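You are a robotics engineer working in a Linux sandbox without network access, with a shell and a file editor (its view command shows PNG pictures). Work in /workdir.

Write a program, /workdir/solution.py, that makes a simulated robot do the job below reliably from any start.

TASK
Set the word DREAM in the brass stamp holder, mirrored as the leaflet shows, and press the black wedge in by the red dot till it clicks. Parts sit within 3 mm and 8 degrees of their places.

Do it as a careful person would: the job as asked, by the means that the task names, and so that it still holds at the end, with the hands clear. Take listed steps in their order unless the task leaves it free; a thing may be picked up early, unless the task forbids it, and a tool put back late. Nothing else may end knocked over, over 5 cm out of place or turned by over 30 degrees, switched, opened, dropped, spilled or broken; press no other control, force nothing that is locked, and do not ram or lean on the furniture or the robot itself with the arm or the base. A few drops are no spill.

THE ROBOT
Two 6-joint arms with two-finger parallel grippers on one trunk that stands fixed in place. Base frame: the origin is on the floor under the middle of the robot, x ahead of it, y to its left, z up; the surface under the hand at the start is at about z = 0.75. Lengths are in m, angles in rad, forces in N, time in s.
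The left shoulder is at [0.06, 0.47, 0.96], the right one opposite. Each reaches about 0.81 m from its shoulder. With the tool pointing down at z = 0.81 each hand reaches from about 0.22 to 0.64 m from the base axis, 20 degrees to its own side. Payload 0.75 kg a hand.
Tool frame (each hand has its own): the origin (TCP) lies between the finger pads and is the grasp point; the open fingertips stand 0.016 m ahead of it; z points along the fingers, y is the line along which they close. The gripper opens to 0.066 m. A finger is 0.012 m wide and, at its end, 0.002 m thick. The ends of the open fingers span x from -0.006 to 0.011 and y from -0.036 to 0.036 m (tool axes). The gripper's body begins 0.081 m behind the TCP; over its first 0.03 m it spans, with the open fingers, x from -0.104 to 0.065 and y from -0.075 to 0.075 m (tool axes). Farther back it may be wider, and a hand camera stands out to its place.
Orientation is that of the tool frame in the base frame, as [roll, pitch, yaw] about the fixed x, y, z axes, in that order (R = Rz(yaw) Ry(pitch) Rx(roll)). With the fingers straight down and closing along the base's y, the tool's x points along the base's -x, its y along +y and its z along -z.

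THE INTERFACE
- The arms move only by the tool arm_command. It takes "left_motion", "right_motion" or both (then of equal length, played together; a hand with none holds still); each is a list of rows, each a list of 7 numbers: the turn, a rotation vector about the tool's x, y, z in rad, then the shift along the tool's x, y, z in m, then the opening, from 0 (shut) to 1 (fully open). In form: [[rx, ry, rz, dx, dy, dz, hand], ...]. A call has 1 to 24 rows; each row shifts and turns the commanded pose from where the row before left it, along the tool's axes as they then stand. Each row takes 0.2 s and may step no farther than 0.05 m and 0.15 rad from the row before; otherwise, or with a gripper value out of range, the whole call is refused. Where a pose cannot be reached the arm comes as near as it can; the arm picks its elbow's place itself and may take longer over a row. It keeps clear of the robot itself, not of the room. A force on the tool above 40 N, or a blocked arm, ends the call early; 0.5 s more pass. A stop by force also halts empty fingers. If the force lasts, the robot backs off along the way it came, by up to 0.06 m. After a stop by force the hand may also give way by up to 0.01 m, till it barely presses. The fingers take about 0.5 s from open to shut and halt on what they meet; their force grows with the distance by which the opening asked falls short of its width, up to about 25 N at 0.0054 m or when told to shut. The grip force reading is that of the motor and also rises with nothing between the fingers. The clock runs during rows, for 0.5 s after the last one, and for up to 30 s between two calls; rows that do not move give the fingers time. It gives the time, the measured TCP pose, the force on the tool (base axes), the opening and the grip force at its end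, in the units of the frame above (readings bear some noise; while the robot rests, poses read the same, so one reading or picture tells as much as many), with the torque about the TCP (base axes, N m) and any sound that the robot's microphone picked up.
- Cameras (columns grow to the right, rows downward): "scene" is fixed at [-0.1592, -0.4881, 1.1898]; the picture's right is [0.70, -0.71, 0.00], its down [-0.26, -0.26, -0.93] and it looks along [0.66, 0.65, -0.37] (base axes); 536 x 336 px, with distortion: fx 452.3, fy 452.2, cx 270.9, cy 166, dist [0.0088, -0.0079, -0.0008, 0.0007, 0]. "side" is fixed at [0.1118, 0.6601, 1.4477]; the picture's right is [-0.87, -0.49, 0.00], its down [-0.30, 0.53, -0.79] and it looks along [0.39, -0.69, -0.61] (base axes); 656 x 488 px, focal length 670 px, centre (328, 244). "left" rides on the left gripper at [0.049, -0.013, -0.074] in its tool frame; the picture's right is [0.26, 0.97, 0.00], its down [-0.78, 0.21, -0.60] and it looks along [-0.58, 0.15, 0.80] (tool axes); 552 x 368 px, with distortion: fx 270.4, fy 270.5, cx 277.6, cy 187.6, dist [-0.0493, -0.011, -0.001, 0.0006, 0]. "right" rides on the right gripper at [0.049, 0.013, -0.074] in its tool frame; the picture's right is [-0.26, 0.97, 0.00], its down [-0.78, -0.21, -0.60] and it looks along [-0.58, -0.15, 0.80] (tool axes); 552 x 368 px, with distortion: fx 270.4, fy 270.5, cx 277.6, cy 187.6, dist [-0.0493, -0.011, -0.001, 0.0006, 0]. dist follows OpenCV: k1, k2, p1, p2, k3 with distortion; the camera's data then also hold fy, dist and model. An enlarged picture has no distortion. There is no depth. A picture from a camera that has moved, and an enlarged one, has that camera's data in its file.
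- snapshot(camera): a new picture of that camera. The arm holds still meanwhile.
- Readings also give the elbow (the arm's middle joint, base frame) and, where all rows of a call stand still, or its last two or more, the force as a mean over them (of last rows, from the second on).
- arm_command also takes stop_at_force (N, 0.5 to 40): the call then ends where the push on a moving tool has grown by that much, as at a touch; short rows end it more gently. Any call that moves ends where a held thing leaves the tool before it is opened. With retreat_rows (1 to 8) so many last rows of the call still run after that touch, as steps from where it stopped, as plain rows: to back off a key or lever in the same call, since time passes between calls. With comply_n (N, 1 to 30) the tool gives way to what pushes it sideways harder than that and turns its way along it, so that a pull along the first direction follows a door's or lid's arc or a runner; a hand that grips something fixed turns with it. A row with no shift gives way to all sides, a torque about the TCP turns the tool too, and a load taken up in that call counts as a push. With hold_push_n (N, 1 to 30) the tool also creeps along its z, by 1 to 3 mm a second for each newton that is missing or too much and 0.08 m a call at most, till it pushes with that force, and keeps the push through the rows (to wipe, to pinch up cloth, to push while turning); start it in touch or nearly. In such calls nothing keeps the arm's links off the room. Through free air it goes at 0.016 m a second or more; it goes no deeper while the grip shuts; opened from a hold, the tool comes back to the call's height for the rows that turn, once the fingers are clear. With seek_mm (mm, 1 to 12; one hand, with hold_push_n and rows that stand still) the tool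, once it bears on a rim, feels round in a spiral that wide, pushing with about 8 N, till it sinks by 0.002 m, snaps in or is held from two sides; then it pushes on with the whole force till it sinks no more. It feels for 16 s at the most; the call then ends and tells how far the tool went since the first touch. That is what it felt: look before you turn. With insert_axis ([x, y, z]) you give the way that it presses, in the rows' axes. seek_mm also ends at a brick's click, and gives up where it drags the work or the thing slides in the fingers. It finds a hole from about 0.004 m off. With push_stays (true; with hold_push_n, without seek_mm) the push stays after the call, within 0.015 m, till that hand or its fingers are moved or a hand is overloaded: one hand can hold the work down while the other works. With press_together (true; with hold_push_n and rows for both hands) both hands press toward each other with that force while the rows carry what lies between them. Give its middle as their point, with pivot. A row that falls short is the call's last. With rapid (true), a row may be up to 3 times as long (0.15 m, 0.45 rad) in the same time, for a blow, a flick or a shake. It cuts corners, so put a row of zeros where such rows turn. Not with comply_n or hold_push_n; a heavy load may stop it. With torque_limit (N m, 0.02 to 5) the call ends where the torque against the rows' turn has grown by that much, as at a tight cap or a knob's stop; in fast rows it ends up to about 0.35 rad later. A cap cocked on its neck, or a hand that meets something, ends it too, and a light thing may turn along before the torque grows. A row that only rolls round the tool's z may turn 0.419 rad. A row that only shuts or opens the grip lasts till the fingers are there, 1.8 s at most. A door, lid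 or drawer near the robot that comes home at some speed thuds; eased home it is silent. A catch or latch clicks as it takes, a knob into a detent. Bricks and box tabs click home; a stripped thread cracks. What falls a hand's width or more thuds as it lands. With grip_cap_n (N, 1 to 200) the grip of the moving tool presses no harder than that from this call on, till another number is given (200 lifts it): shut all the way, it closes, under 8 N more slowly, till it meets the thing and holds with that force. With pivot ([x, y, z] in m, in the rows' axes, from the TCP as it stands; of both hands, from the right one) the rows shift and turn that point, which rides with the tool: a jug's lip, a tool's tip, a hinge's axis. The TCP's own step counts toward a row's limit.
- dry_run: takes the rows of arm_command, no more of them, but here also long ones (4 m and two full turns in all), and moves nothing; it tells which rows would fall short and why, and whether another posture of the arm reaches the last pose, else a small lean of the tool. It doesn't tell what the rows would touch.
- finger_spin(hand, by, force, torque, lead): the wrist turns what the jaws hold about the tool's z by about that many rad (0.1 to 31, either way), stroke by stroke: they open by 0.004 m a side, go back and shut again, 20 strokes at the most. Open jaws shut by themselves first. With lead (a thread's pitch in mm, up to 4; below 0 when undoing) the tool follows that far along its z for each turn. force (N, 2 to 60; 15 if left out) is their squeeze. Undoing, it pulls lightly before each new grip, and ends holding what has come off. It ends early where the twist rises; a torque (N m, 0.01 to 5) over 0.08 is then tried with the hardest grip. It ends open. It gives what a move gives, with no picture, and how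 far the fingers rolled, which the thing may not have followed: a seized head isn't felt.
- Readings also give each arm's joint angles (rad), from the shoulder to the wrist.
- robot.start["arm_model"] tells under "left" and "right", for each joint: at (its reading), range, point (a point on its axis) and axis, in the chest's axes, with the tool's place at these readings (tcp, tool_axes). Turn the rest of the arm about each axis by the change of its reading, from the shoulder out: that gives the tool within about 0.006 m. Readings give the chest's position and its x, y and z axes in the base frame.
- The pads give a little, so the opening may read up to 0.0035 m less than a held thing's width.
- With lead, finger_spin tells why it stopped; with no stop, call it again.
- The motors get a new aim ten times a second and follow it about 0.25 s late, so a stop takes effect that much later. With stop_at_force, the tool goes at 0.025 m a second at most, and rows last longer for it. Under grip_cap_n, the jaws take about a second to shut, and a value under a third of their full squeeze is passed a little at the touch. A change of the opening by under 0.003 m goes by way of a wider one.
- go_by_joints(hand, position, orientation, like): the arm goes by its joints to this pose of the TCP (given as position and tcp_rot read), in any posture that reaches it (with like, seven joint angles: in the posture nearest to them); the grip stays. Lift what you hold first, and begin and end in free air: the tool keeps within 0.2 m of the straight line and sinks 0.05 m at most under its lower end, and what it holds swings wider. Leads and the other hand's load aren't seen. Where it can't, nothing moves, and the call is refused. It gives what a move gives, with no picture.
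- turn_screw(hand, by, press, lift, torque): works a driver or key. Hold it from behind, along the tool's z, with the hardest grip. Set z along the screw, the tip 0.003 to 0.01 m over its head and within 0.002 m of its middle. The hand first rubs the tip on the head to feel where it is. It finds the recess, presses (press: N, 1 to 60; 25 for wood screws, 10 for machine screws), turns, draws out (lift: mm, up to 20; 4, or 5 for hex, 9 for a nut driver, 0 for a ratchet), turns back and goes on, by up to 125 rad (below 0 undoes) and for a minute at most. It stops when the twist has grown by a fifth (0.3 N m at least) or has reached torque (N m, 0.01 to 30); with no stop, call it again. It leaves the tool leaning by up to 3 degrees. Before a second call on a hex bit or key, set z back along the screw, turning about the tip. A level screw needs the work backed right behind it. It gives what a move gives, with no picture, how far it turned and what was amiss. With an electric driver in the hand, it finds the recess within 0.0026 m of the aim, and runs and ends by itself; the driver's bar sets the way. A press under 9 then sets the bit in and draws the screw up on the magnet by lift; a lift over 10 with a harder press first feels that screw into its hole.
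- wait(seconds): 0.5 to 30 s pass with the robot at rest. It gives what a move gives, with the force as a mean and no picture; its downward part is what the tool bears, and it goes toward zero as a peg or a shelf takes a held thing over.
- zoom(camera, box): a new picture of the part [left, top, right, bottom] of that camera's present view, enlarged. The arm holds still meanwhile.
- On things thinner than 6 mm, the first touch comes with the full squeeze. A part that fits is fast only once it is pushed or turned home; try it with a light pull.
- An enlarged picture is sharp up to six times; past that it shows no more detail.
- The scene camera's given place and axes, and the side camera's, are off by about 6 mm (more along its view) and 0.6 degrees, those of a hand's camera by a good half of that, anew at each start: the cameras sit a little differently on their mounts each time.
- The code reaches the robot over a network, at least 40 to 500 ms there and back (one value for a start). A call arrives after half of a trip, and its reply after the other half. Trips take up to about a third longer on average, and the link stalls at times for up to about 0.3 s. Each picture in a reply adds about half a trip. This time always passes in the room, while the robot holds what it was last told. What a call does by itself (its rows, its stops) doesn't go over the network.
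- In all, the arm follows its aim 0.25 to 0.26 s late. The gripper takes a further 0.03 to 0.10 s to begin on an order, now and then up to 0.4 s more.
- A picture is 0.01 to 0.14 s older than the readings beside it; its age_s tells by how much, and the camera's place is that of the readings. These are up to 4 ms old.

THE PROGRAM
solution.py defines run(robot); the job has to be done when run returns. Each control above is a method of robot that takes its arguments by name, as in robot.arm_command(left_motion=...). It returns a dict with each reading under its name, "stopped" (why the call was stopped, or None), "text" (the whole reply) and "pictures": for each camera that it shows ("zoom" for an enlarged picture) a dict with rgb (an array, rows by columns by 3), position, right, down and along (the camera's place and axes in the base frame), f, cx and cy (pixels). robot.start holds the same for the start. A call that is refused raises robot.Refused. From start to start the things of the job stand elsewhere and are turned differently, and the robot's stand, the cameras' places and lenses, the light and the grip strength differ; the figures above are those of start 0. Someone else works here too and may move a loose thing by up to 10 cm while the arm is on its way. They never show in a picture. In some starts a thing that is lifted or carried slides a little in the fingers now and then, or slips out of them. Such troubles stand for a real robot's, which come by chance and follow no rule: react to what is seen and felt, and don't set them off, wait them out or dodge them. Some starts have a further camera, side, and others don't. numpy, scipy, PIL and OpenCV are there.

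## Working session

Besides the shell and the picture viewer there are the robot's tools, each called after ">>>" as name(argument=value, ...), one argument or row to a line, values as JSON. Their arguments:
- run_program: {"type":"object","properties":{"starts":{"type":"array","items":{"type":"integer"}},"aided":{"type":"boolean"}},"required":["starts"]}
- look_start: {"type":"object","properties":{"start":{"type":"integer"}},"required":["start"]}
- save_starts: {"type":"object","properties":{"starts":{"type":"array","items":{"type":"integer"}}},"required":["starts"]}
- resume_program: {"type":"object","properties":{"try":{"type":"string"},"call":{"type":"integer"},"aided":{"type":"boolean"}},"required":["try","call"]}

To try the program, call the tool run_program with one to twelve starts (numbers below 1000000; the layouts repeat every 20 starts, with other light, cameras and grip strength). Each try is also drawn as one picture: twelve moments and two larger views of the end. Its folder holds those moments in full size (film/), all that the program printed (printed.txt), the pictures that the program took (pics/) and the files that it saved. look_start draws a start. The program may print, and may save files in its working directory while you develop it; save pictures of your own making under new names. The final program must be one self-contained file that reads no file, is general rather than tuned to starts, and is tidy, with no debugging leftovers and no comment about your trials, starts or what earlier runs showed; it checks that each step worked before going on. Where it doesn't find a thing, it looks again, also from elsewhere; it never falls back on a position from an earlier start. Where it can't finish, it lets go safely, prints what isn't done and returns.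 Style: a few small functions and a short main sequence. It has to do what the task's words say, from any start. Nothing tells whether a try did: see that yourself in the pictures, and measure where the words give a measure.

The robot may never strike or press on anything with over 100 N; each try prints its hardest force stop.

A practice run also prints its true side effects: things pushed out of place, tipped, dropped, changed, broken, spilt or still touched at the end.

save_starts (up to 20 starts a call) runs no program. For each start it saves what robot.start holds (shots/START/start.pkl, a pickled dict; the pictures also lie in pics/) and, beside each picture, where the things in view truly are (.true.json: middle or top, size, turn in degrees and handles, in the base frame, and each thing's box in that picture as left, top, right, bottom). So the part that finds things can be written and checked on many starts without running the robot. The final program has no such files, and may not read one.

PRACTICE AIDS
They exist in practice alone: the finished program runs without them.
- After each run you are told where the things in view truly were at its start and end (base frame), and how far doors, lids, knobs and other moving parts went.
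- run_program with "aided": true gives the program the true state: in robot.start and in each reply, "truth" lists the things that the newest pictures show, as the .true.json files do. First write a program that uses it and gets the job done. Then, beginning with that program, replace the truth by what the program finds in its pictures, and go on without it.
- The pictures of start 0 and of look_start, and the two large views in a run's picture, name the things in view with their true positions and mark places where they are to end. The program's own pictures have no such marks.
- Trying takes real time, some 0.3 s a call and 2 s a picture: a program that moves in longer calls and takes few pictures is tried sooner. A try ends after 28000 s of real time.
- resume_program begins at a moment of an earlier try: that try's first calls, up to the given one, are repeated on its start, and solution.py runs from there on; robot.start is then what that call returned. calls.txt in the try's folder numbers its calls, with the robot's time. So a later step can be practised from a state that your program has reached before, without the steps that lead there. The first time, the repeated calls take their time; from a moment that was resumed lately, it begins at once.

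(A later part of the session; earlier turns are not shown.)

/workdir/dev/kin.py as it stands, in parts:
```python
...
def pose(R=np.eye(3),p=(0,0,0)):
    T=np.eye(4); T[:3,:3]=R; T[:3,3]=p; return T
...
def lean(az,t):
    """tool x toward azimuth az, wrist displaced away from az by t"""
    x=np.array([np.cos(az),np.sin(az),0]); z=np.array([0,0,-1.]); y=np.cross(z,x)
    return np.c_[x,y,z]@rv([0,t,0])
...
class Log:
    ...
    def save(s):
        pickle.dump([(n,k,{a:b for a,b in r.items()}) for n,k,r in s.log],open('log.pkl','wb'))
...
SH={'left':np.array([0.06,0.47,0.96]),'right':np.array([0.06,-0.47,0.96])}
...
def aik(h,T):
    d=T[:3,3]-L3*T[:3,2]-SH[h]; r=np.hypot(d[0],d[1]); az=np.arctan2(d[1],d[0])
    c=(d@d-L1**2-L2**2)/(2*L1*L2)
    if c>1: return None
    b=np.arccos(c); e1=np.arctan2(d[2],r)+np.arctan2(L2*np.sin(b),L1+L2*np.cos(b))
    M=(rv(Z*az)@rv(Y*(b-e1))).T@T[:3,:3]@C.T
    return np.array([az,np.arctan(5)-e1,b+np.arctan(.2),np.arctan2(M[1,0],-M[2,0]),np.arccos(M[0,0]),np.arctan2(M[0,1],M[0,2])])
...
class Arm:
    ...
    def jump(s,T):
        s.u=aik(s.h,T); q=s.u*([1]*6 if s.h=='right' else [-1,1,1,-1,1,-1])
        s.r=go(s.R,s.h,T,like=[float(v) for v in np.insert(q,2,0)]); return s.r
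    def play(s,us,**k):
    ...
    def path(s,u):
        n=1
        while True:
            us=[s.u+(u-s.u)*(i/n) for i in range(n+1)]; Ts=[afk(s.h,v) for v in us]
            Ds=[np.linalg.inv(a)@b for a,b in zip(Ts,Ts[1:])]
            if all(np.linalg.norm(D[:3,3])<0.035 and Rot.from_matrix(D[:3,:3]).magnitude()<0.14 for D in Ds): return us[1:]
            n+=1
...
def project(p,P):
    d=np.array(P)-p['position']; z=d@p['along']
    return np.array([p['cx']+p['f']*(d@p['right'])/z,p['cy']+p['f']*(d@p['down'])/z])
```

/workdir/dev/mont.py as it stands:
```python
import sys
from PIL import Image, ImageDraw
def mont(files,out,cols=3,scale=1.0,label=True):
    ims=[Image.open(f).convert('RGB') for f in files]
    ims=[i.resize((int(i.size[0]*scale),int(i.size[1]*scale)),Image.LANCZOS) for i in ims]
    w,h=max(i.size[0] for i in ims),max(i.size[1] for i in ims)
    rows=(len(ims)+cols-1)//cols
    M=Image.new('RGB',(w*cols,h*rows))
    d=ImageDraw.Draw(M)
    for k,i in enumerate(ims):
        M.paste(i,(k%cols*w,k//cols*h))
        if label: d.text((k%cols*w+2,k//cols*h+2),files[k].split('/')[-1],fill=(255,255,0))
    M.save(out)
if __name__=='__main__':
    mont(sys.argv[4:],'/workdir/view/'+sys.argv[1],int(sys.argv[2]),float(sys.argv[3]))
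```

```bash
cd /workdir; for d in $(ls -d runs/* | tail -2); do cut -c1-170 $d/printed.txt | sed 's/  */ /g' | head -62; done
```

```text
arr [0. 0. 0. 0. 0. 0.] [ 0.6 14.4 9.2 -5.5 14.8 -7.1] [ 0.6 14.4 9.2 -5.5 14.8 -7.1] [-4.7, -3.4, -0.1] [-0.03, 0.04, 0.09]
[0.65317841 0.86086708 0.90384736 0.45440825 1.12320417 2.06930734] [0.653 0.862 0.902 0.454 1.122 2.068]
sweep [3. 7.5 5.5 1.5 2. 3. ] [ 0.6 20.6 8.5 -2.2 6.2 2.4] [-2.4 13.1 3. -3.7 4.2 -0.6] [-1.5, -1.8, -0.1] [-0.01, -0.07, -0.05]
sweep [ 6. 15. 11. 3. 4. 6.] [ 1. 22.6 16.4 -2. 2.2 1.4] [-5. 7.6 5.4 -5. -1.8 -4.6] [0.0, 0.3, 0.7] [0.04, -0.02, 0.0]
sweep [ 9. 22.5 16.5 4.5 6. 9. ] [ 3.1 29.1 24.8 -1.2 2.4 5.4] [-5.9 6.6 8.3 -5.7 -3.6 -3.6] [0.8, 0.6, 0.8] [-0.06, 0.02, 0.05]
sweep [12. 30. 22. 6. 8. 12.] [ 7.3 37.1 30.2 1.9 2. 6.3] [-4.7 7.1 8.2 -4.1 -6. -5.7] [0.3, 0.1, 1.9] [-0.01, -0.03, 0.05]
sweep [15. 37.5 27.5 7.5 10. 15. ] [11.1 45.4 33. 2.2 5.3 12.8] [-3.9 7.9 5.5 -5.3 -4.7 -2.2] [0.2, -0.7, 1.1] [-0.06, -0.06, 0.03]
sweep [18. 45. 33. 9. 12. 18.] [14.2 56.1 38.3 5.1 8. 16.7] [-3.8 11.1 5.3 -3.9 -4. -1.3] [-0.6, -1.6, -0.3] [-0.05, -0.06, 0.06]
sweep [15. 37.5 27.5 7.5 10. 15. ] [14.5 57.4 35.4 5. 13.8 18. ] [-0.5 19.9 7.9 -2.5 3.8 3. ] [-3.8, -1.4, 0.2] [0.04, -0.01, 0.01]
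sweep [12. 30. 22. 6. 8. 12.] [14.4 56.9 32.7 4.2 12.7 18.5] [ 2.4 26.9 10.7 -1.8 4.7 6.5] [-3.7, -1.9, -0.9] [0.01, -0.02, -0.02]
sweep [ 9. 22.5 16.5 4.5 6. 9. ] [14.9 57.5 30.2 0.6 8.9 13.1] [ 5.9 35. 13.7 -3.9 2.9 4.1] [1.1, 0.5, -0.6] [-0.03, 0.03, -0.02]
sweep [ 6. 15. 11. 3. 4. 6.] [11.8 57.2 18.6 -2.4 9.7 14.1] [ 5.8 42.2 7.6 -5.4 5.7 8.1] [2.5, 1.6, -1.9] [-0.04, 0.04, 0.02]
sweep [3. 7.5 5.5 1.5 2. 3. ] [ 7.8 54. 13.3 -0.3 8.5 8. ] [ 4.8 46.5 7.8 -1.8 6.5 5. ] [0.0, 0.9, -2.2] [0.02, 0.02, -0.03]
sweep [0. 0. 0. 0. 0. 0.] [ 6. 41.6 7.7 -4.1 -0.5 8.3] [ 6. 41.6 7.7 -4.1 -0.5 8.3] [4.7, 2.7, -0.9] [-0.04, 0.04, 0.05]
sweep [-3. -7.5 -5.5 -1.5 -2. -3. ] [ 1.7 36.8 4.2 -4.3 6.1 4.2] [ 4.7 44.3 9.7 -2.8 8.1 7.2] [0.6, 0.3, -2.4] [0.05, 0.01, -0.05]
sweep [ -6. -15. -11. -3. -4. -6.] [-2.7 25.6 0.8 -4.3 -1.5 -7.4] [ 3.3 40.6 11.8 -1.3 2.5 -1.4] [3.0, 2.7, -0.7] [-0.02, 0.06, 0.02]
sweep [ -9. -22.5 -16.5 -4.5 -6. -9. ] [-3.4 18.1 0.3 -6.4 -5.3 -7.5] [ 5.6 40.6 16.8 -1.9 0.7 1.5] [0.4, 0.3, -1.6] [0.05, -0.01, 0.0]
sweep [-12. -30. -22. -6. -8. -12.] [-6.4 10.3 -5.2 -8.4 -6.6 -6.6] [ 5.6 40.3 16.8 -2.4 1.4 5.4] [-0.4, 0.3, -2.2] [0.04, -0.01, -0.02]
sweep [-15. -37.5 -27.5 -7.5 -10. -15. ] [-12.1 5.8 -16. -8.7 -2.9 -14.9] [ 2.9 43.3 11.5 -1.2 7.1 0.1] [3.0, 1.2, -1.6] [0.02, 0.06, 0.0]
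sweep [-18. -45. -33. -9. -12. -18.] [-13.7 -3.2 -20.9 -11.7 -6. -17. ] [ 4.3 41.8 12.1 -2.7 6. 1. ] [2.5, 2.5, -2.0] [-0.05, 0.06, -0.01]
sweep [-12. -30. -22. -6. -8. -12.] [-14.3 -2.8 -22.7 -10.8 -2.7 -17.4] [-2.3 27.2 -0.7 -4.8 5.3 -5.4] [2.2, 1.4, -0.7] [0.02, 0.0, 0.01]
sweep [ -6. -15. -11. -3. -4. -6.] [-10.1 -5.1 2.1 -6.7 -8.6 -15.1] [-4.1 9.9 13.1 -3.7 -4.6 -9.1] [1.9, 2.1, 0.7] [-0.02, -0.02, 0.0]
sweep [0. 0. 0. 0. 0. 0.] [-2.4 4.2 12.2 -7.2 -6.1 -5.5] [-2.4 4.2 12.2 -7.2 -6.1 -5.5] [0.8, 0.3, 0.9] [-0.05, 0.01, 0.06]
anneal 1 1 [0. 0. 0. 0. 0. 0.] [-1.4 37.9 -2.6 -4.3 5.8 -2.5] [-1.4 37.9 -2.6 -4.3 5.8 -2.5] [4.4, 4.4, -0.7] [-0.08, 0.05, -0.02]
anneal 1 -1 [0. 0. 0. 0. 0. 0.] [ 1.3 28.7 8.9 -2.3 3.8 -2. ] [ 1.3 28.7 8.9 -2.3 3.8 -2. ] [0.5, 1.2, 0.1] [-0.07, 0.03, 0.0]
anneal 2 1 [0. 0. 0. 0. 0. 0.] [-2.1 27. 10.1 -0.7 5.2 -5.6] [-2.1 27. 10.1 -0.7 5.2 -5.6] [-0.9, -0.1, -0.2] [0.01, -0.01, -0.02]
anneal 2 -1 [0. 0. 0. 0. 0. 0.] [ 0.4 23. 11.5 -2.1 8.1 -4.3] [ 0.4 23. 11.5 -2.1 8.1 -4.3] [-3.5, -3.2, -1.3] [0.01, -0.02, -0.01]
anneal 3 1 [0. 0. 0. 0. 0. 0.] [ 0.7 24.1 7. -0.9 10.1 -1.5] [ 0.7 24.1 7. -0.9 10.1 -1.5] [-4.2, -2.5, -0.3] [0.03, -0.03, 0.03]
anneal 3 -1 [0. 0. 0. 0. 0. 0.] [-1.5 31.9 -4.3 -1.9 17. 0.3] [-1.5 31.9 -4.3 -1.9 17. 0.3] [-3.9, -3.4, -1.0] [0.04, -0.03, 0.02]
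wait [0. 0. 0. 0. 0. 0.] [ -1.6 33.5 -11.2 -1.7 20. 0.3] [ -1.6 33.5 -11.2 -1.7 20. 0.3] [-1.4, -1.0, -0.8] [-0.02, -0.03, 0.02]
arr [0. 0. 0. 0. 0. 0.] [-0.1 9.9 15.6 11.3 6.8 1.3] [-0.1 9.9 15.6 11.3 6.8 1.3] [-6.0, 3.9, -0.1] [0.03, 0.03, -0.09]
[-0.65272292 0.85637299 0.91031708 -0.44860668 1.11518077 -2.07510442] [-0.653 0.857 0.909 -0.449 1.115 -2.075]
sweep [3. 7.5 5.5 1.5 2. 3. ] [-0.2 15.4 16.9 4.4 -0.9 5.3] [-3.2 7.9 11.4 2.9 -2.9 2.3] [1.8, -0.3, 1.6] [0.03, 0.03, 0.03]
sweep [ 6. 15. 11. 3. 4. 6.] [ 0.8 25.3 15.1 4. 4. 6.7] [-5.2 10.3 4.1 1. 0. 0.7] [-0.5, 0.7, 0.5] [-0.04, 0.02, -0.03]
sweep [ 9. 22.5 16.5 4.5 6. 9. ] [ 5. 27.2 31.4 6.1 0.1 5.7] [-4. 4.7 14.9 1.6 -5.9 -3.3] [-2.0, 1.2, 1.2] [-0.03, 0.0, 0.02]
sweep [12. 30. 22. 6. 8. 12.] [ 9.9 36.1 34. 5.2 4.4 14.5] [-2.1 6.1 12. -0.8 -3.6 2.5] [1.4, -0.6, 0.8] [0.05, 0.02, 0.03]
sweep [15. 37.5 27.5 7.5 10. 15. ] [11.3 51.9 34.6 7.9 16.9 15.4] [-3.7 14.4 7.1 0.4 6.9 0.4] [-3.3, 2.6, 0.7] [-0.04, -0.02, 0.03]
sweep [18. 45. 33. 9. 12. 18.] [12.1 51. 45.5 11.5 4.3 16.4] [-5.9 6. 12.5 2.5 -7.7 -1.6] [0.6, -0.6, 0.4] [-0.02, 0.05, 0.02]
sweep [15. 37.5 27.5 7.5 10. 15. ] [11.8 52. 44.4 12.9 10.6 15.2] [-3.2 14.5 16.9 5.4 0.6 0.2] [-3.7, 1.8, -0.1] [0.02, -0.03, 0.01]
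sweep [12. 30. 22. 6. 8. 12.] [11.9 53.3 37.7 12.4 13.8 11.8] [-0.1 23.3 15.7 6.4 5.8 -0.2] [-3.1, 2.7, 0.8] [0.0, -0.05, -0.07]
sweep [ 9. 22.5 16.5 4.5 6. 9. ] [12. 51.5 26.9 7.6 14.7 11.6] [ 3. 29. 10.4 3.1 8.7 2.6] [-2.6, 1.9, -1.3] [0.03, -0.05, 0.03]
sweep [ 6. 15. 11. 3. 4. 6.] [12.4 51.7 24.3 4.6 5.4 9.3] [ 6.4 36.7 13.3 1.6 1.4 3.3] [2.2, -0.8, -1.6] [0.02, -0.02, -0.06]
sweep [3. 7.5 5.5 1.5 2. 3. ] [ 7.6 48.7 19.6 6.5 7.5 3.1] [ 4.6 41.2 14.1 5. 5.5 0.1] [0.8, -0.2, -1.7] [-0.02, 0.04, -0.03]
sweep [0. 0. 0. 0. 0. 0.] [ 6.2 42.4 11.5 5.2 7.1 0.9] [ 6.2 42.4 11.5 5.2 7.1 0.9] [0.1, 0.4, -1.9] [-0.01, -0.04, 0.01]
sweep [-3. -7.5 -5.5 -1.5 -2. -3. ] [-0.2 32.4 6.6 6.6 3.1 -2. ] [ 2.8 39.9 12.1 8.1 5.1 1. ] [1.7, -1.1, -1.4] [-0.02, 0.08, -0.05]
sweep [ -6. -15. -11. -3. -4. -6.] [-0.6 20. 10.2 1.1 -7.7 -1.2] [ 5.4 35. 21.2 4.1 -3.7 4.8] [2.6, -2.8, -1.9] [0.04, 0.02, 0.02]
sweep [ -9. -22.5 -16.5 -4.5 -6. -9. ] [-3.4 17.6 3.7 -0.8 -3.9 -5.3] [ 5.6 40.1 20.2 3.7 2.1 3.7] [0.5, 0.2, -2.3] [-0.03, -0.04, -0.02]
sweep [-12. -30. -22. -6. -8. -12.] [ -7.2 12.7 -9.7 -1. -1. -10.5] [ 4.8 42.7 12.3 5. 7. 1.5] [-0.2, 0.4, -1.4] [0.03, -0.03, 0.0]
sweep [-15. -37.5 -27.5 -7.5 -10. -15. ] [ -8.9 5.2 -13.7 -4.4 -3.6 -10.7] [ 6.1 42.7 13.8 3.1 6.4 4.3] [-0.1, 0.0, -2.2] [0.01, -0.05, -0.01]
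sweep [-18. -45. -33. -9. -12. -18.] [-13.2 -1.6 -23.1 -3.4 -5.1 -18.7] [ 4.8 43.4 9.9 5.6 6.9 -0.7] [2.3, -1.8, -2.0] [0.04, 0.01, -0.03]
sweep [-12. -30. -22. -6. -8. -12.] [-13.1 -3.6 -2.7 -5.1 -15.5 -8.8] [-1.1 26.4 19.3 0.9 -7.5 3.2] [2.7, -2.5, -0.4] [-0.02, -0.03, 0.03]
sweep [ -6. -15. -11. -3. -4. -6.] [-10.6 -4. 1. 0. -9.4 -4.1] [-4.6 11. 12. 3. -5.4 1.9] [1.2, -0.8, 1.5] [0.04, 0.06, -0.01]
sweep [0. 0. 0. 0. 0. 0.] [-3.3 6.9 6.5 0.5 0.1 0.5] [-3.3 6.9 6.5 0.5 0.1 0.5] [0.1, -1.6, 1.6] [0.02, 0.07, 0.05]
anneal 1 1 [0. 0. 0. 0. 0. 0.] [ 4.2 27.3 24.6 2.8 -1. 0.5] [ 4.2 27.3 24.6 2.8 -1. 0.5] [2.1, -1.0, -1.4] [0.02, 0.03, -0.02]
anneal 1 -1 [0. 0. 0. 0. 0. 0.] [-3.3 17.7 19. 4.4 1.6 -0.1] [-3.3 17.7 19. 4.4 1.6 -0.1] [-2.4, 2.6, 0.0] [0.0, 0.01, -0.04]
anneal 2 1 [0. 0. 0. 0. 0. 0.] [ 1.7 19.9 25.8 0.7 2.7 8.5] [ 1.7 19.9 25.8 0.7 2.7 8.5] [-2.5, 1.5, -1.3] [-0.01, -0.04, -0.04]
anneal 2 -1 [0. 0. 0. 0. 0. 0.] [-0.4 23.5 14.1 6.7 3. 0.7] [-0.4 23.5 14.1 6.7 3. 0.7] [-3.3, 2.6, -0.7] [-0.01, -0.07, 0.0]
anneal 3 1 [0. 0. 0. 0. 0. 0.] [ 2.3 21.7 8.2 7.5 11.4 0.7] [ 2.3 21.7 8.2 7.5 11.4 0.7] [-2.9, 2.0, -0.1] [-0.05, -0.01, -0.02]
anneal 3 -1 [0. 0. 0. 0. 0. 0.] [ 2.2 20.4 9.1 4.7 9.9 -2.7] [ 2.2 20.4 9.1 4.7 9.9 -2.7] [-4.0, 2.7, 0.1] [-0.02, -0.02, -0.03]
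wait [0. 0. 0. 0. 0. 0.] [ 2.1 20.6 6.6 3.9 10.1 -1.6] [ 2.1 20.6 6.6 3.9 10.1 -1.6] [-2.1, 3.5, -0.7] [-0.03, 0.0, -0.03]
arr [0. 0. 0. 0. 0. 0.] [ 6. 7.9 21.4 -7.8 1.5 -3.7] [ 6. 7.9 21.4 -7.8 1.5 -3.7] [-4.9, -3.1, -0.1] [0.0, -0.02, 0.04]
[0.65860894 0.85439132 0.91608128 0.45213708 1.10995099 2.07278271] [0.658 0.855 0.915 0.454 1.11 2.07 ]
sweep [3. 7.5 5.5 1.5 2. 3. ] [ 5.1 18.3 18.9 -2.9 5.1 1. ] [ 2.1 10.8 13.4 -4.4 3.1 -2. ] [-4.8, -3.1, 0.7] [-0.01, -0.02, 0.03]
sweep [ 6. 15. 11. 3. 4. 6.] [ 5.4 20.9 20.4 -3.2 -0.9 4.1] [-0.6 5.9 9.4 -6.2 -4.9 -1.9] [-0.2, -0.8, 1.4] [-0.06, -0.03, 0.01]
sweep [ 9. 22.5 16.5 4.5 6. 9. ] [ 5.6 29.7 23. -0.7 6.8 5.2] [-3.4 7.2 6.5 -5.2 0.8 -3.8] [0.5, -0.1, 0.8] [0.02, -0.08, 0.01]
sweep [12. 30. 22. 6. 8. 12.] [ 5.4 39.9 25. 3.4 7.6 4.9] [-6.6 9.9 3. -2.6 -0.4 -7.1] [-0.7, -0.9, 0.9] [0.0, -0.03, 0.02]
sweep [15. 37.5 27.5 7.5 10. 15. ] [ 8.2 47.5 30.8 4.5 12.8 12.9] [-6.8 10. 3.3 -3. 2.8 -2.1] [-2.1, -1.7, 0.2] [0.02, -0.06, 0.01]
sweep [18. 45. 33. 9. 12. 18.] [11.2 51.6 37.8 8.9 10.9 13. ] [-6.8 6.6 4.8 -0.1 -1.1 -5. ] [0.7, 0.5, 0.8] [-0.02, -0.01, 0.02]
sweep [15. 37.5 27.5 7.5 10. 15. ] [12.5 55.1 34.1 5.3 13.4 16.3] [-2.5 17.6 6.6 -2.2 3.4 1.3] [0.3, 0.4, 0.1] [-0.01, 0.05, -0.04]
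sweep [12. 30. 22. 6. 8. 12.] [11.8 55. 35.2 2.6 10.6 13. ] [-0.2 25. 13.2 -3.4 2.6 1. ] [-1.4, -0.7, -0.6] [-0.01, 0.05, -0.02]
sweep [ 9. 22.5 16.5 4.5 6. 9. ] [12.3 54.4 30.8 1.3 9.1 13.9] [ 3.3 31.9 14.3 -3.2 3.1 4.9] [-1.7, -1.7, -1.6] [0.03, 0.03, -0.06]
sweep [ 6. 15. 11. 3. 4. 6.] [10.6 56.1 16.4 -1.2 16.2 11.3] [ 4.6 41.1 5.4 -4.2 12.2 5.3] [-0.7, 0.6, -2.1] [0.01, 0.02, -0.01]
sweep [3. 7.5 5.5 1.5 2. 3. ] [ 7.9 48.2 13. -1.7 8.2 9.1] [ 4.9 40.7 7.5 -3.2 6.2 6.1] [3.2, 2.7, -0.9] [-0.01, 0.07, -0.02]
sweep [0. 0. 0. 0. 0. 0.] [ 4. 43. 3.8 -5.5 11.1 4.7] [ 4. 43. 3.8 -5.5 11.1 4.7] [1.4, 2.1, -2.0] [0.0, 0.08, 0.01]
sweep [-3. -7.5 -5.5 -1.5 -2. -3. ] [ 1. 33.1 4.4 -4.8 1.8 0.7] [ 4. 40.6 9.9 -3.3 3.8 3.7] [3.4, 1.8, -1.1] [0.0, -0.01, -0.04]
sweep [ -6. -15. -11. -3. -4. -6.] [-1.8 22.5 1.9 -5.8 -3.7 -4.3] [ 4.2 37.5 12.9 -2.8 0.3 1.7] [3.8, 3.6, -1.2] [-0.01, 0.09, -0.03]
sweep [ -9. -22.5 -16.5 -4.5 -6. -9. ] [-5. 21.8 -5.6 -7.3 0.2 -5.9] [ 4. 44.3 10.9 -2.8 6.2 3.1] [0.7, 1.1, -1.5] [0.05, 0.01, -0.08]
sweep [-12. -30. -22. -6. -8. -12.] [ -6.7 12.7 -7.7 -11.2 -2.6 -5.6] [ 5.3 42.7 14.3 -5.2 5.4 6.4] [-0.5, 0.0, -2.0] [0.01, -0.03, -0.02]
sweep [-15. -37.5 -27.5 -7.5 -10. -15. ] [ -9.6 6.6 -15.2 -12.2 -6.3 -10.1] [ 5.4 44.1 12.3 -4.7 3.7 4.9] [1.5, 2.0, -1.4] [-0.05, 0.05, 0.03]
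sweep [-18. -45. -33. -9. -12. -18.] [-14.7 3. -27.4 -8.7 -2.2 -13.9] [ 3.3 48. 5.6 0.3 9.8 4.1] [-0.5, 0.0, -2.0] [0.0, 0.01, -0.04]
sweep [-12. -30. -22. -6. -8. -12.] [-15.1 0.1 -16.1 -8.2 -9.9 -16.1] [-3.1 30.1 5.9 -2.2 -1.9 -4.1] [4.6, 2.5, 0.1] [-0.01, 0.04, -0.03]
sweep [ -6. -15. -11. -3. -4. -6.] [-13. 1.3 -16.1 -8.4 1.5 -7.9] [-7. 16.3 -5.1 -5.4 5.5 -1.9] [1.8, 0.5, -0.3] [0.0, -0.03, 0.03]
sweep [0. 0. 0. 0. 0. 0.] [-7.8 8.2 8.3 -0.8 0. -7.1] [-7.8 8.2 8.3 -0.8 0. -7.1] [0.6, 0.1, 0.7] [-0.02, -0.05, 0.06]
anneal 1 1 [0. 0. 0. 0. 0. 0.] [ 2.7 21.7 31.1 2.4 -2. -3.5] [ 2.7 21.7 31.1 2.4 -2. -3.5] [0.1, -0.9, -1.5] [0.0, -0.03, 0.02]
anneal 1 -1 [0. 0. 0. 0. 0. 0.] [-3.6 24.5 4.5 -4.3 7.4 -0.4] [-3.6 24.5 4.5 -4.3 7.4 -0.4] [0.3, 0.8, 0.0] [-0.06, 0.05, -0.01]
anneal 2 1 [0. 0. 0. 0. 0. 0.] [-1. 25.6 10.1 -1.3 -0.8 1.4] [-1. 25.6 10.1 -1.3 -0.8 1.4] [2.4, 1.8, -0.6] [-0.05, 0.04, -0.03]
anneal 2 -1 [0. 0. 0. 0. 0. 0.] [ 1.5 28.4 9.3 -1.4 0.8 -0.6] [ 1.5 28.4 9.3 -1.4 0.8 -0.6] [3.6, 3.6, -0.5] [-0.03, 0.02, 0.01]
anneal 3 1 [0. 0. 0. 0. 0. 0.] [ 0.7 24.1 11.1 -3.6 4.8 -1.9] [ 0.7 24.1 11.1 -3.6 4.8 -1.9] [-2.0, -2.5, -0.6] [-0.01, -0.05, -0.02]
anneal 3 -1 [0. 0. 0. 0. 0. 0.] [-3.3 18.5 14.6 0.7 6.1 -4. ] [-3.3 18.5 14.6 0.7 6.1 -4. ] [-2.6, -2.4, 0.1] [0.03, 0.02, 0.05]
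wait [0. 0. 0. 0. 0. 0.] [-1.9 19.4 12.2 -4.7 3.4 -1.4] [-1.9 19.4 12.2 -4.7 3.4 -1.4] [-0.8, -0.4, 0.8] [0.01, 0.01, 0.03]
arr [0. 0. 0. 0. 0. 0.] [ 1.8 10.1 18.8 7.6 2.1 4.3] [ 1.8 10.1 18.8 7.6 2.1 4.3] [-5.5, 4.2, 0.1] [0.02, -0.01, -0.05]
[-0.65084872 0.8566368 0.91350628 -0.4522475 1.11057297 -2.07219524] [-0.651 0.857 0.915 -0.454 1.11 -2.07 ]
sweep [3. 7.5 5.5 1.5 2. 3. ] [ 1.9 17.4 11.5 1.3 2.1 4.6] [-1.1 9.9 6. -0.2 0.1 1.6] [1.0, -1.1, 0.7] [0.06, 0.03, 0.01]
sweep [ 6. 15. 11. 3. 4. 6.] [ 1.8 21.6 20.2 3. 3.7 4.2] [-4.2 6.6 9.2 0. -0.3 -1.8] [0.8, -1.1, 1.3] [-0.03, 0.03, 0.03]
sweep [ 9. 22.5 16.5 4.5 6. 9. ] [ 2.2 30.1 25.5 7.9 3.3 7.3] [-6.8 7.6 9. 3.4 -2.7 -1.7] [1.0, -1.4, 0.9] [-0.02, 0.05, 0.01]
sweep [12. 30. 22. 6. 8. 12.] [ 4.9 35.2 42.2 6.9 0.3 12. ] [-7.1 5.2 20.2 0.9 -7.7 -0. ] [-3.3, 2.1, 0.8] [0.01, -0.04, 0.04]
sweep [15. 37.5 27.5 7.5 10. 15. ] [ 6.4 44.2 39.2 11.2 6.4 11.3] [-8.6 6.7 11.7 3.7 -3.6 -3.7] [-0.7, 0.6, 1.5] [-0.02, 0.05, -0.03]
sweep [18. 45. 33. 9. 12. 18.] [11. 51.1 49.9 12.7 4.5 12.8] [-7. 6.1 16.9 3.7 -7.5 -5.2] [-3.5, 2.5, 0.5] [-0.04, -0.01, -0.01]
sweep [15. 37.5 27.5 7.5 10. 15. ] [11.5 54.8 46.3 13.1 10.5 14.7] [-3.5 17.3 18.8 5.6 0.5 -0.3] [-3.7, 2.0, 0.4] [0.05, 0.04, 0.01]
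sweep [12. 30. 22. 6. 8. 12.] [11.4 54. 39.2 9.3 7.6 12.9] [-0.6 24. 17.2 3.3 -0.4 0.9] [-3.0, 2.7, -0.2] [0.0, -0.07, -0.01]
sweep [ 9. 22.5 16.5 4.5 6. 9. ] [11.8 52.9 32.7 10.4 9.2 11. ] [ 2.8 30.4 16.2 5.9 3.2 2. ] [-1.7, 1.7, -1.6] [-0.06, -0.04, -0.04]
sweep [ 6. 15. 11. 3. 4. 6.] [11.2 52.9 20.1 11.2 13.4 9. ] [ 5.2 37.9 9.1 8.2 9.4 3. ] [-0.3, 1.8, -1.9] [0.02, -0.05, -0.01]
sweep [3. 7.5 5.5 1.5 2. 3. ] [ 9.7 48.6 20.1 5.2 9.7 9.2] [ 6.7 41.1 14.6 3.7 7.7 6.2] [0.7, -0.4, -2.2] [0.02, 0.01, -0.06]
sweep [0. 0. 0. 0. 0. 0.] [ 4. 37.1 14.6 4.8 2.6 3.7] [ 4. 37.1 14.6 4.8 2.6 3.7] [3.0, -1.8, -1.5] [0.02, 0.05, -0.07]
sweep [-3. -7.5 -5.5 -1.5 -2. -3. ] [ 3.9 30. 9.7 -0.8 1.8 2.7] [ 6.9 37.5 15.2 0.7 3.8 5.7] [2.3, -2.6, -1.4] [0.05, 0.0, -0.01]
sweep [ -6. -15. -11. -3. -4. -6.] [ 0.6 25.3 4.7 0.5 1.5 -6.2] [ 6.6 40.3 15.7 3.5 5.5 -0.2] [-0.7, 0.9, -1.2] [-0.01, -0.1, -0.01]
sweep [ -9. -22.5 -16.5 -4.5 -6. -9. ] [-3.6 13.3 -1. 0.8 -5.3 -8.1] [ 5.4 35.8 15.5 5.3 0.7 0.9] [3.0, -2.2, -1.3] [-0.01, -0.05, -0.01]
sweep [-12. -30. -22. -6. -8. -12.] [ -5.8 8.4 1.4 -2.7 -11. -12.7] [ 6.2 38.4 23.4 3.3 -3. -0.7] [1.5, -1.3, -1.8] [0.05, 0.02, -0.04]
sweep [-15. -37.5 -27.5 -7.5 -10. -15. ] [ -8.2 3.5 -9.1 -2.5 -6. -14.1] [ 6.8 41. 18.4 5. 4. 0.9] [0.3, -0.2, -1.4] [0.01, -0.03, 0.0]
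sweep [-18. -45. -33. -9. -12. -18.] [-12. -8.7 -18.7 -5.3 -16.9 -14.7] [ 6. 36.3 14.3 3.7 -4.9 3.3] [5.7, -2.7, -1.1] [0.07, 0.01, -0.01]
sweep [-12. -30. -22. -6. -8. -12.] [-12.4 -10.9 -16.1 -4.9 -8. -15. ] [-0.4 19.1 5.9 1.1 -0. -3. ] [-0.8, -0.3, 1.2] [0.02, 0.05, 0.02]
sweep [ -6. -15. -11. -3. -4. -6.] [-12.2 -7.2 -5.4 1. -7. -13.3] [-6.2 7.8 5.6 4. -3. -7.3] [0.7, -0.2, 0.9] [0.01, 0.09, 0.04]
sweep [0. 0. 0. 0. 0. 0.] [-5.6 7.3 9.7 2.2 -3.2 -2.5] [-5.6 7.3 9.7 2.2 -3.2 -2.5] [-0.7, 0.9, 1.1] [-0.05, 0.0, 0.02]
anneal 1 1 [0. 0. 0. 0. 0. 0.] [ 1.4 33.6 14.4 3.5 -1.5 -1.9] [ 1.4 33.6 14.4 3.5 -1.5 -1.9] [2.4, -1.3, 0.0] [-0.01, 0.04, -0.04]
anneal 1 -1 [0. 0. 0. 0. 0. 0.] [-2.3 24.2 12.3 4.6 3.5 0.5] [-2.3 24.2 12.3 4.6 3.5 0.5] [-2.5, 1.4, -0.6] [0.03, -0.02, -0.06]
anneal 2 1 [0. 0. 0. 0. 0. 0.] [ 0.3 27.2 14.7 8.4 2.7 -4. ] [ 0.3 27.2 14.7 8.4 2.7 -4. ] [-2.2, 1.9, -1.4] [-0.02, -0.1, -0.05]
anneal 2 -1 [0. 0. 0. 0. 0. 0.] [-2.4 23.9 14.9 2.3 -0.1 -0.2] [-2.4 23.9 14.9 2.3 -0.1 -0.2] [1.2, -1.5, -0.4] [0.08, 0.02, 0.01]
anneal 3 1 [0. 0. 0. 0. 0. 0.] [-0.4 27.7 1.1 6.4 3.7 -8.6] [-0.4 27.7 1.1 6.4 3.7 -8.6] [4.8, -3.2, 0.6] [0.07, 0.03, 0.0]
anneal 3 -1 [0. 0. 0. 0. 0. 0.] [ 2. 27.6 5.6 3.9 6.6 -2.8] [ 2. 27.6 5.6 3.9 6.6 -2.8] [0.1, 0.1, 0.1] [0.02, 0.05, -0.01]
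wait [0. 0. 0. 0. 0. 0.] [ 2. 27.4 4.9 2.7 5.5 -2.6] [ 2. 27.4 4.9 2.7 5.5 -2.6] [2.4, -1.5, 0.6] [0.06, 0.06, 0.0]
```

```bash
cd /workdir; cat > dev/exp3.py <<'E'
def goto(A,T,n=1):
    q=aik(A.h,T)
    if q is None or np.abs(q[3:]).max()>3.0: return False
    A.play(A.path(q-np.array([0,.015,.008,0,0,0]))+[q-np.array([0,.015,.008,0,0,0])])
    return True
def zoomat(R,h,p,P,half):
    c=project(p,P); w=half*p['f']/((np.array(P)-p['position'])@p['along'])
    return R.zoom(camera=h,box=[float(max(0,c[0]-1.5*w)),float(max(0,c[1]-w)),float(min(552,c[0]+1.5*w)),float(min(368,c[1]+w))])
def run(robot):
    R=Log(robot)
    tr={t['name']:t for t in robot.start['truth']}
    H=np.array(tr['brass stamp holder']['centre'])
    try:
        arms={h:Arm(R,h) for h in SH}
        park=lambda h: pose(lean(np.pi,0),[0.3,0.45 if h=='left' else -0.45,1.0])
        for h in arms: arms[h].jump(park(h))
        for h,s in (('right',1),('left',-1)):
            A=arms[h]; first=True
            for az,t,d in ((90,35,(0,-.03,.12)),(90,35,(0,-.03,.075)),(90,20,(0,-.04,.075)),(60,35,(-.02,-.03,.09)),(120,35,(0,-.05,.09)),(10,30,(-.04,-.02,.09)),(220,-20,(-.03,-.03,.12)),(160,0,(-.04,-.08,.13)),(270,0,(-.03,-.09,.13))):
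                if not goto(A,pose(lean(s*np.radians(az),np.radians(t)),H+np.array(d)*[1,s,1])): continue
                p=R.snapshot(camera=h)['pictures'][h]
                zoomat(R,h,p,H,0.07)
                if first:
                    first=False
                    for i in range(6): R.wait(seconds=0.5); zoomat(R,h,p,H,0.07)
                    R.zoom(camera=h,box=[130,30,430,230])
            goto(A,pose(lean(s*np.pi/2,0.5),H+[0,-s*.05,.15]))
            for n,t in tr.items():
                if not('block' in n or 'wedge' in n): continue
                c=np.array(t['centre'])
                if (c[1]>0.03)!=(h=='left'): continue
                for k in (0,1,2,3):
                    az=np.radians(t['yaw'])+k*np.pi/2
                    T=pose(lean(az,np.radians(30)),c+[0,0,.085]); q=aik(h,T)
                    if q is None or T[0,3]-.15*np.cos(az)>0.62 or abs(q[5]-A.u[5])>3.5 or k==3: continue
                    if not goto(A,T): continue
                    p=R.snapshot(camera=h)['pictures'][h]
                    zoomat(R,h,p,c,0.04)
                    if 'wedge' not in n: break
            goto(A,park(h))
    finally:
        R.save()
E
cat dev/kin.py dev/exp3.py > solution.py
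```

```text
(no output)
```

>>> run_program(
  starts=[0,3],
  aided=true,
)

```text
start 0: the program ran to its end; ended at 157 s after 120 calls; force stops 0; side effects: none; picture: runs/005_start0/film.png
truly, at the start (base frame, m): pink letter block middle [0.344, 0.025, 0.765], turned -82.0 degrees; yellow letter block middle [0.545, 0.279, 0.765], turned 24.0 degrees; green letter block middle [0.363, 0.096, 0.765], turned -74.0 degrees; blue letter block middle [0.349, -0.106, 0.765], turned -71.0 degrees; purple letter block middle [0.484, -0.105, 0.773], turned -45.0 degrees; locking wedge middle [0.415, -0.032, 0.771], turned -61.0 degrees; orange letter block middle [0.46, 0.115, 0.773], turned -90.0 degrees; red letter block middle [0.545, -0.195, 0.773], turned -90.0 degrees; brass stamp holder middle [0.505, -0.01, 0.77], turned -90.0 degrees; lettering board middle [0.505, -0.01, 0.757], turned -90.0 degrees; teal letter block middle [0.545, 0.175, 0.773], turned 90.0 degrees
truly, at the end (base frame, m): pink letter block middle [0.344, 0.025, 0.765], turned -82.0 degrees; yellow letter block middle [0.545, 0.279, 0.765], turned 24.0 degrees; green letter block middle [0.363, 0.096, 0.765], turned -74.0 degrees; blue letter block middle [0.349, -0.106, 0.765], turned -71.0 degrees; purple letter block middle [0.484, -0.105, 0.773], turned -45.0 degrees; locking wedge middle [0.415, -0.032, 0.771], turned -61.0 degrees; red letter block middle [0.545, -0.195, 0.773], turned -90.0 degrees; slotted stand middle [0.505, 0.73, 0.76], turned -90.0 degrees; teal letter block middle [0.545, 0.175, 0.773], turned 90.0 degrees; orange letter block middle [0.46, 0.115, 0.773], turned -90.0 degrees

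start 3: the program ran to its end; ended at 148 s after 125 calls; force stops 0; side effects: none; picture: runs/005_start3/film.png
truly, at the start (base frame, m): pink letter block middle [0.367, -0.182, 0.765], turned 64.0 degrees; yellow letter block middle [0.378, 0.061, 0.76], turned -100.0 degrees; green letter block middle [0.502, -0.26, 0.765], turned -96.0 degrees; blue letter block middle [0.636, 0.113, 0.765], turned 120.0 degrees; purple letter block middle [0.41, -0.124, 0.773], turned -124.0 degrees; locking wedge middle [0.322, -0.058, 0.763], turned -142.0 degrees; orange letter block middle [0.46, 0.115, 0.773], turned -90.0 degrees; brass stamp holder middle [0.505, -0.01, 0.77], turned -90.0 degrees; red letter block middle [0.545, -0.195, 0.773], turned -90.0 degrees; lettering board middle [0.505, -0.01, 0.757], turned -90.0 degrees; teal letter block middle [0.545, 0.175, 0.773], turned 90.0 degrees
truly, at the end (base frame, m): pink letter block middle [0.367, -0.182, 0.765], turned 64.0 degrees; yellow letter block middle [0.378, 0.061, 0.76], turned -100.0 degrees; green letter block middle [0.502, -0.26, 0.765], turned -96.0 degrees; blue letter block middle [0.636, 0.113, 0.765], turned 120.0 degrees; purple letter block middle [0.41, -0.124, 0.773], turned -124.0 degrees; locking wedge middle [0.322, -0.058, 0.763], turned -142.0 degrees; red letter block middle [0.545, -0.195, 0.773], turned -90.0 degrees; teal letter block middle [0.545, 0.175, 0.773], turned 90.0 degrees; orange letter block middle [0.46, 0.115, 0.773], turned -90.0 degrees
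```

```bash
cd /workdir; ls runs/005_start0/pics/*.png | xargs -n1 basename | tr '\n' ' '; python3 - <<'E'
import pickle,numpy as np
for s in (0,3):
    L=pickle.load(open(f'/workdir/runs/005_start{s}/log.pkl','rb'))
    for n,k,r in L[3:21]:
        if n=='zoom': p=r['pictures']['zoom']; print(n,p['position'],p['along'],p['right'])
        elif n!='snapshot': print(n,r['time_s'],r['right_position'],r['right_tcp_rot'],r['right_contact_force'])
E
```

```text
000_left.png 000_right.png 000_scene.png 000_side.png 005_right.png 006_zoom.png 008_zoom.png 010_zoom.png 012_zoom.png 015_zoom.png 017_zoom.png 019_zoom.png 020_zoom.png 023_right.png 024_zoom.png 026_right.png 027_zoom.png 029_right.png 030_zoom.png 033_right.png 034_zoom.png 038_right.png 039_zoom.png 042_right.png 043_zoom.png 045_right.png 046_zoom.png 049_right.png 050_zoom.png 055_right.png 056_zoom.png 060_right.png 061_zoom.png 063_right.png 064_zoom.png 067_right.png 068_zoom.png 070_right.png 071_zoom.png 077_left.png 078_zoom.png 080_zoom.png 082_zoom.png 084_zoom.png 087_zoom.png 089_zoom.png 091_zoom.png 092_zoom.png 095_left.png 096_zoom.png 098_left.png 099_zoom.png 101_left.png 102_zoom.png 105_left.png 106_zoom.png 110_left.png 111_zoom.png 114_left.png 115_zoom.png 117_left.png 118_zoom.png 121_left.png 122_zoom.png 127_left.png 128_zoom.png 132_left.png 133_zoom.png 135_left.png 136_zoom.png 138_left.png 139_zoom.png arm_command 7.8 [0.5031, -0.0416, 0.891] [3.14, -0.604, 1.574] [-3.9, -3.4, -0.3]
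zoom [ 0.5158 -0.0428  0.9786] [-0.1493 -0.021  -0.9885] [ 0.9677 -0.2084 -0.1418]
wait 9.6 [0.5033, -0.0414, 0.8912] [3.14, -0.604, 1.574] [-4.1, -3.1, 0.0]
zoom [ 0.5159 -0.0427  0.9787] [-0.1489 -0.0205 -0.9886] [ 0.9677 -0.2085 -0.1415]
wait 11.2 [0.5035, -0.0413, 0.8913] [3.138, -0.604, 1.574] [-4.1, -2.4, 0.5]
zoom [ 0.5161 -0.0426  0.9788] [-0.1485 -0.0201 -0.9887] [ 0.9677 -0.2086 -0.1412]
wait 12.7 [0.5036, -0.0412, 0.8914] [3.138, -0.606, 1.575] [-3.0, -2.8, 0.5]
zoom [ 0.5162 -0.0425  0.9789] [-0.1482 -0.0197 -0.9887] [ 0.9678 -0.2087 -0.141 ]
wait 14.2 [0.5036, -0.0412, 0.8912] [3.138, -0.606, 1.575] [-3.3, -3.7, 0.4]
zoom [ 0.5164 -0.0425  0.9793] [-0.1482 -0.0194 -0.9888] [ 0.9678 -0.209  -0.1409]
wait 15.7 [0.5037, -0.0411, 0.8913] [3.138, -0.606, 1.575] [-2.9, -1.7, 0.2]
zoom [ 0.5165 -0.0424  0.9793] [-0.148  -0.0191 -0.9888] [ 0.9678 -0.2091 -0.1407]
wait 17.2 [0.5038, -0.041, 0.8913] [3.138, -0.606, 1.575] [-2.8, -1.9, 0.8]
zoom [ 0.5166 -0.0424  0.9794] [-0.1478 -0.0188 -0.9888] [ 0.9678 -0.2092 -0.1406]
zoom [ 0.5166 -0.0423  0.9794] [-0.1478 -0.0188 -0.9888] [ 0.9678 -0.2092 -0.1406]
arm_command 19.1 [0.5066, -0.0395, 0.8511] [3.129, -0.614, 1.572] [1.3, 0.4, 0.4]
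arm_command 7.5 [0.5028, -0.0434, 0.89] [-3.138, -0.602, 1.578] [-2.7, -3.2, -0.3]
zoom [ 0.5161 -0.046   0.9779] [-0.1562 -0.0208 -0.9875] [ 0.9678 -0.2031 -0.1488]
wait 9.1 [0.503, -0.0432, 0.8902] [-3.138, -0.604, 1.578] [-4.1, -1.8, 0.3]
zoom [ 0.5162 -0.0459  0.9779] [-0.1559 -0.0204 -0.9875] [ 0.9678 -0.2033 -0.1485]
wait 10.4 [0.5032, -0.0431, 0.8902] [-3.14, -0.604, 1.578] [-3.0, -2.6, 0.5]
zoom [ 0.5163 -0.0458  0.978 ] [-0.1556 -0.0201 -0.9876] [ 0.9678 -0.2034 -0.1483]
wait 11.8 [0.5033, -0.043, 0.8903] [-3.14, -0.604, 1.578] [-4.1, -2.3, 0.4]
zoom [ 0.5164 -0.0458  0.978 ] [-0.1554 -0.0198 -0.9876] [ 0.9678 -0.2035 -0.1482]
wait 13.1 [0.5034, -0.043, 0.8902] [-3.14, -0.604, 1.576] [-3.2, -3.0, 0.0]
zoom [ 0.5165 -0.0457  0.978 ] [-0.1552 -0.0195 -0.9876] [ 0.9678 -0.2036 -0.1481]
wait 14.5 [0.5035, -0.0429, 0.8902] [-3.14, -0.604, 1.576] [-2.9, -2.4, 0.1]
zoom [ 0.5166 -0.0457  0.978 ] [-0.1551 -0.0193 -0.9877] [ 0.9678 -0.2037 -0.148 ]
wait 15.8 [0.5036, -0.0429, 0.8902] [-3.14, -0.604, 1.576] [-2.8, -2.0, 0.2]
zoom [ 0.5167 -0.0456  0.978 ] [-0.1547 -0.019  -0.9878] [ 0.9678 -0.2036 -0.1477]
zoom [ 0.5167 -0.0456  0.978 ] [-0.1547 -0.019  -0.9878] [ 0.9678 -0.2036 -0.1477]
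arm_command 17.5 [0.5068, -0.0404, 0.8518] [3.134, -0.613, 1.574] [1.1, 1.0, 1.6]
```

```bash
cd /workdir; d=runs/005_start3/pics; ls $d/*zoom.png | wc -l; python3 dev/mont.py a.png 3 1 $(ls $d/*zoom.png | sed -n '8,16p');  d=runs/005_start0/pics; python3 dev/mont.py b.png 3 1 $d/0{56,61,64,68,71,92,96,99}_zoom.png $d/102_zoom.png
```

```text
43
```

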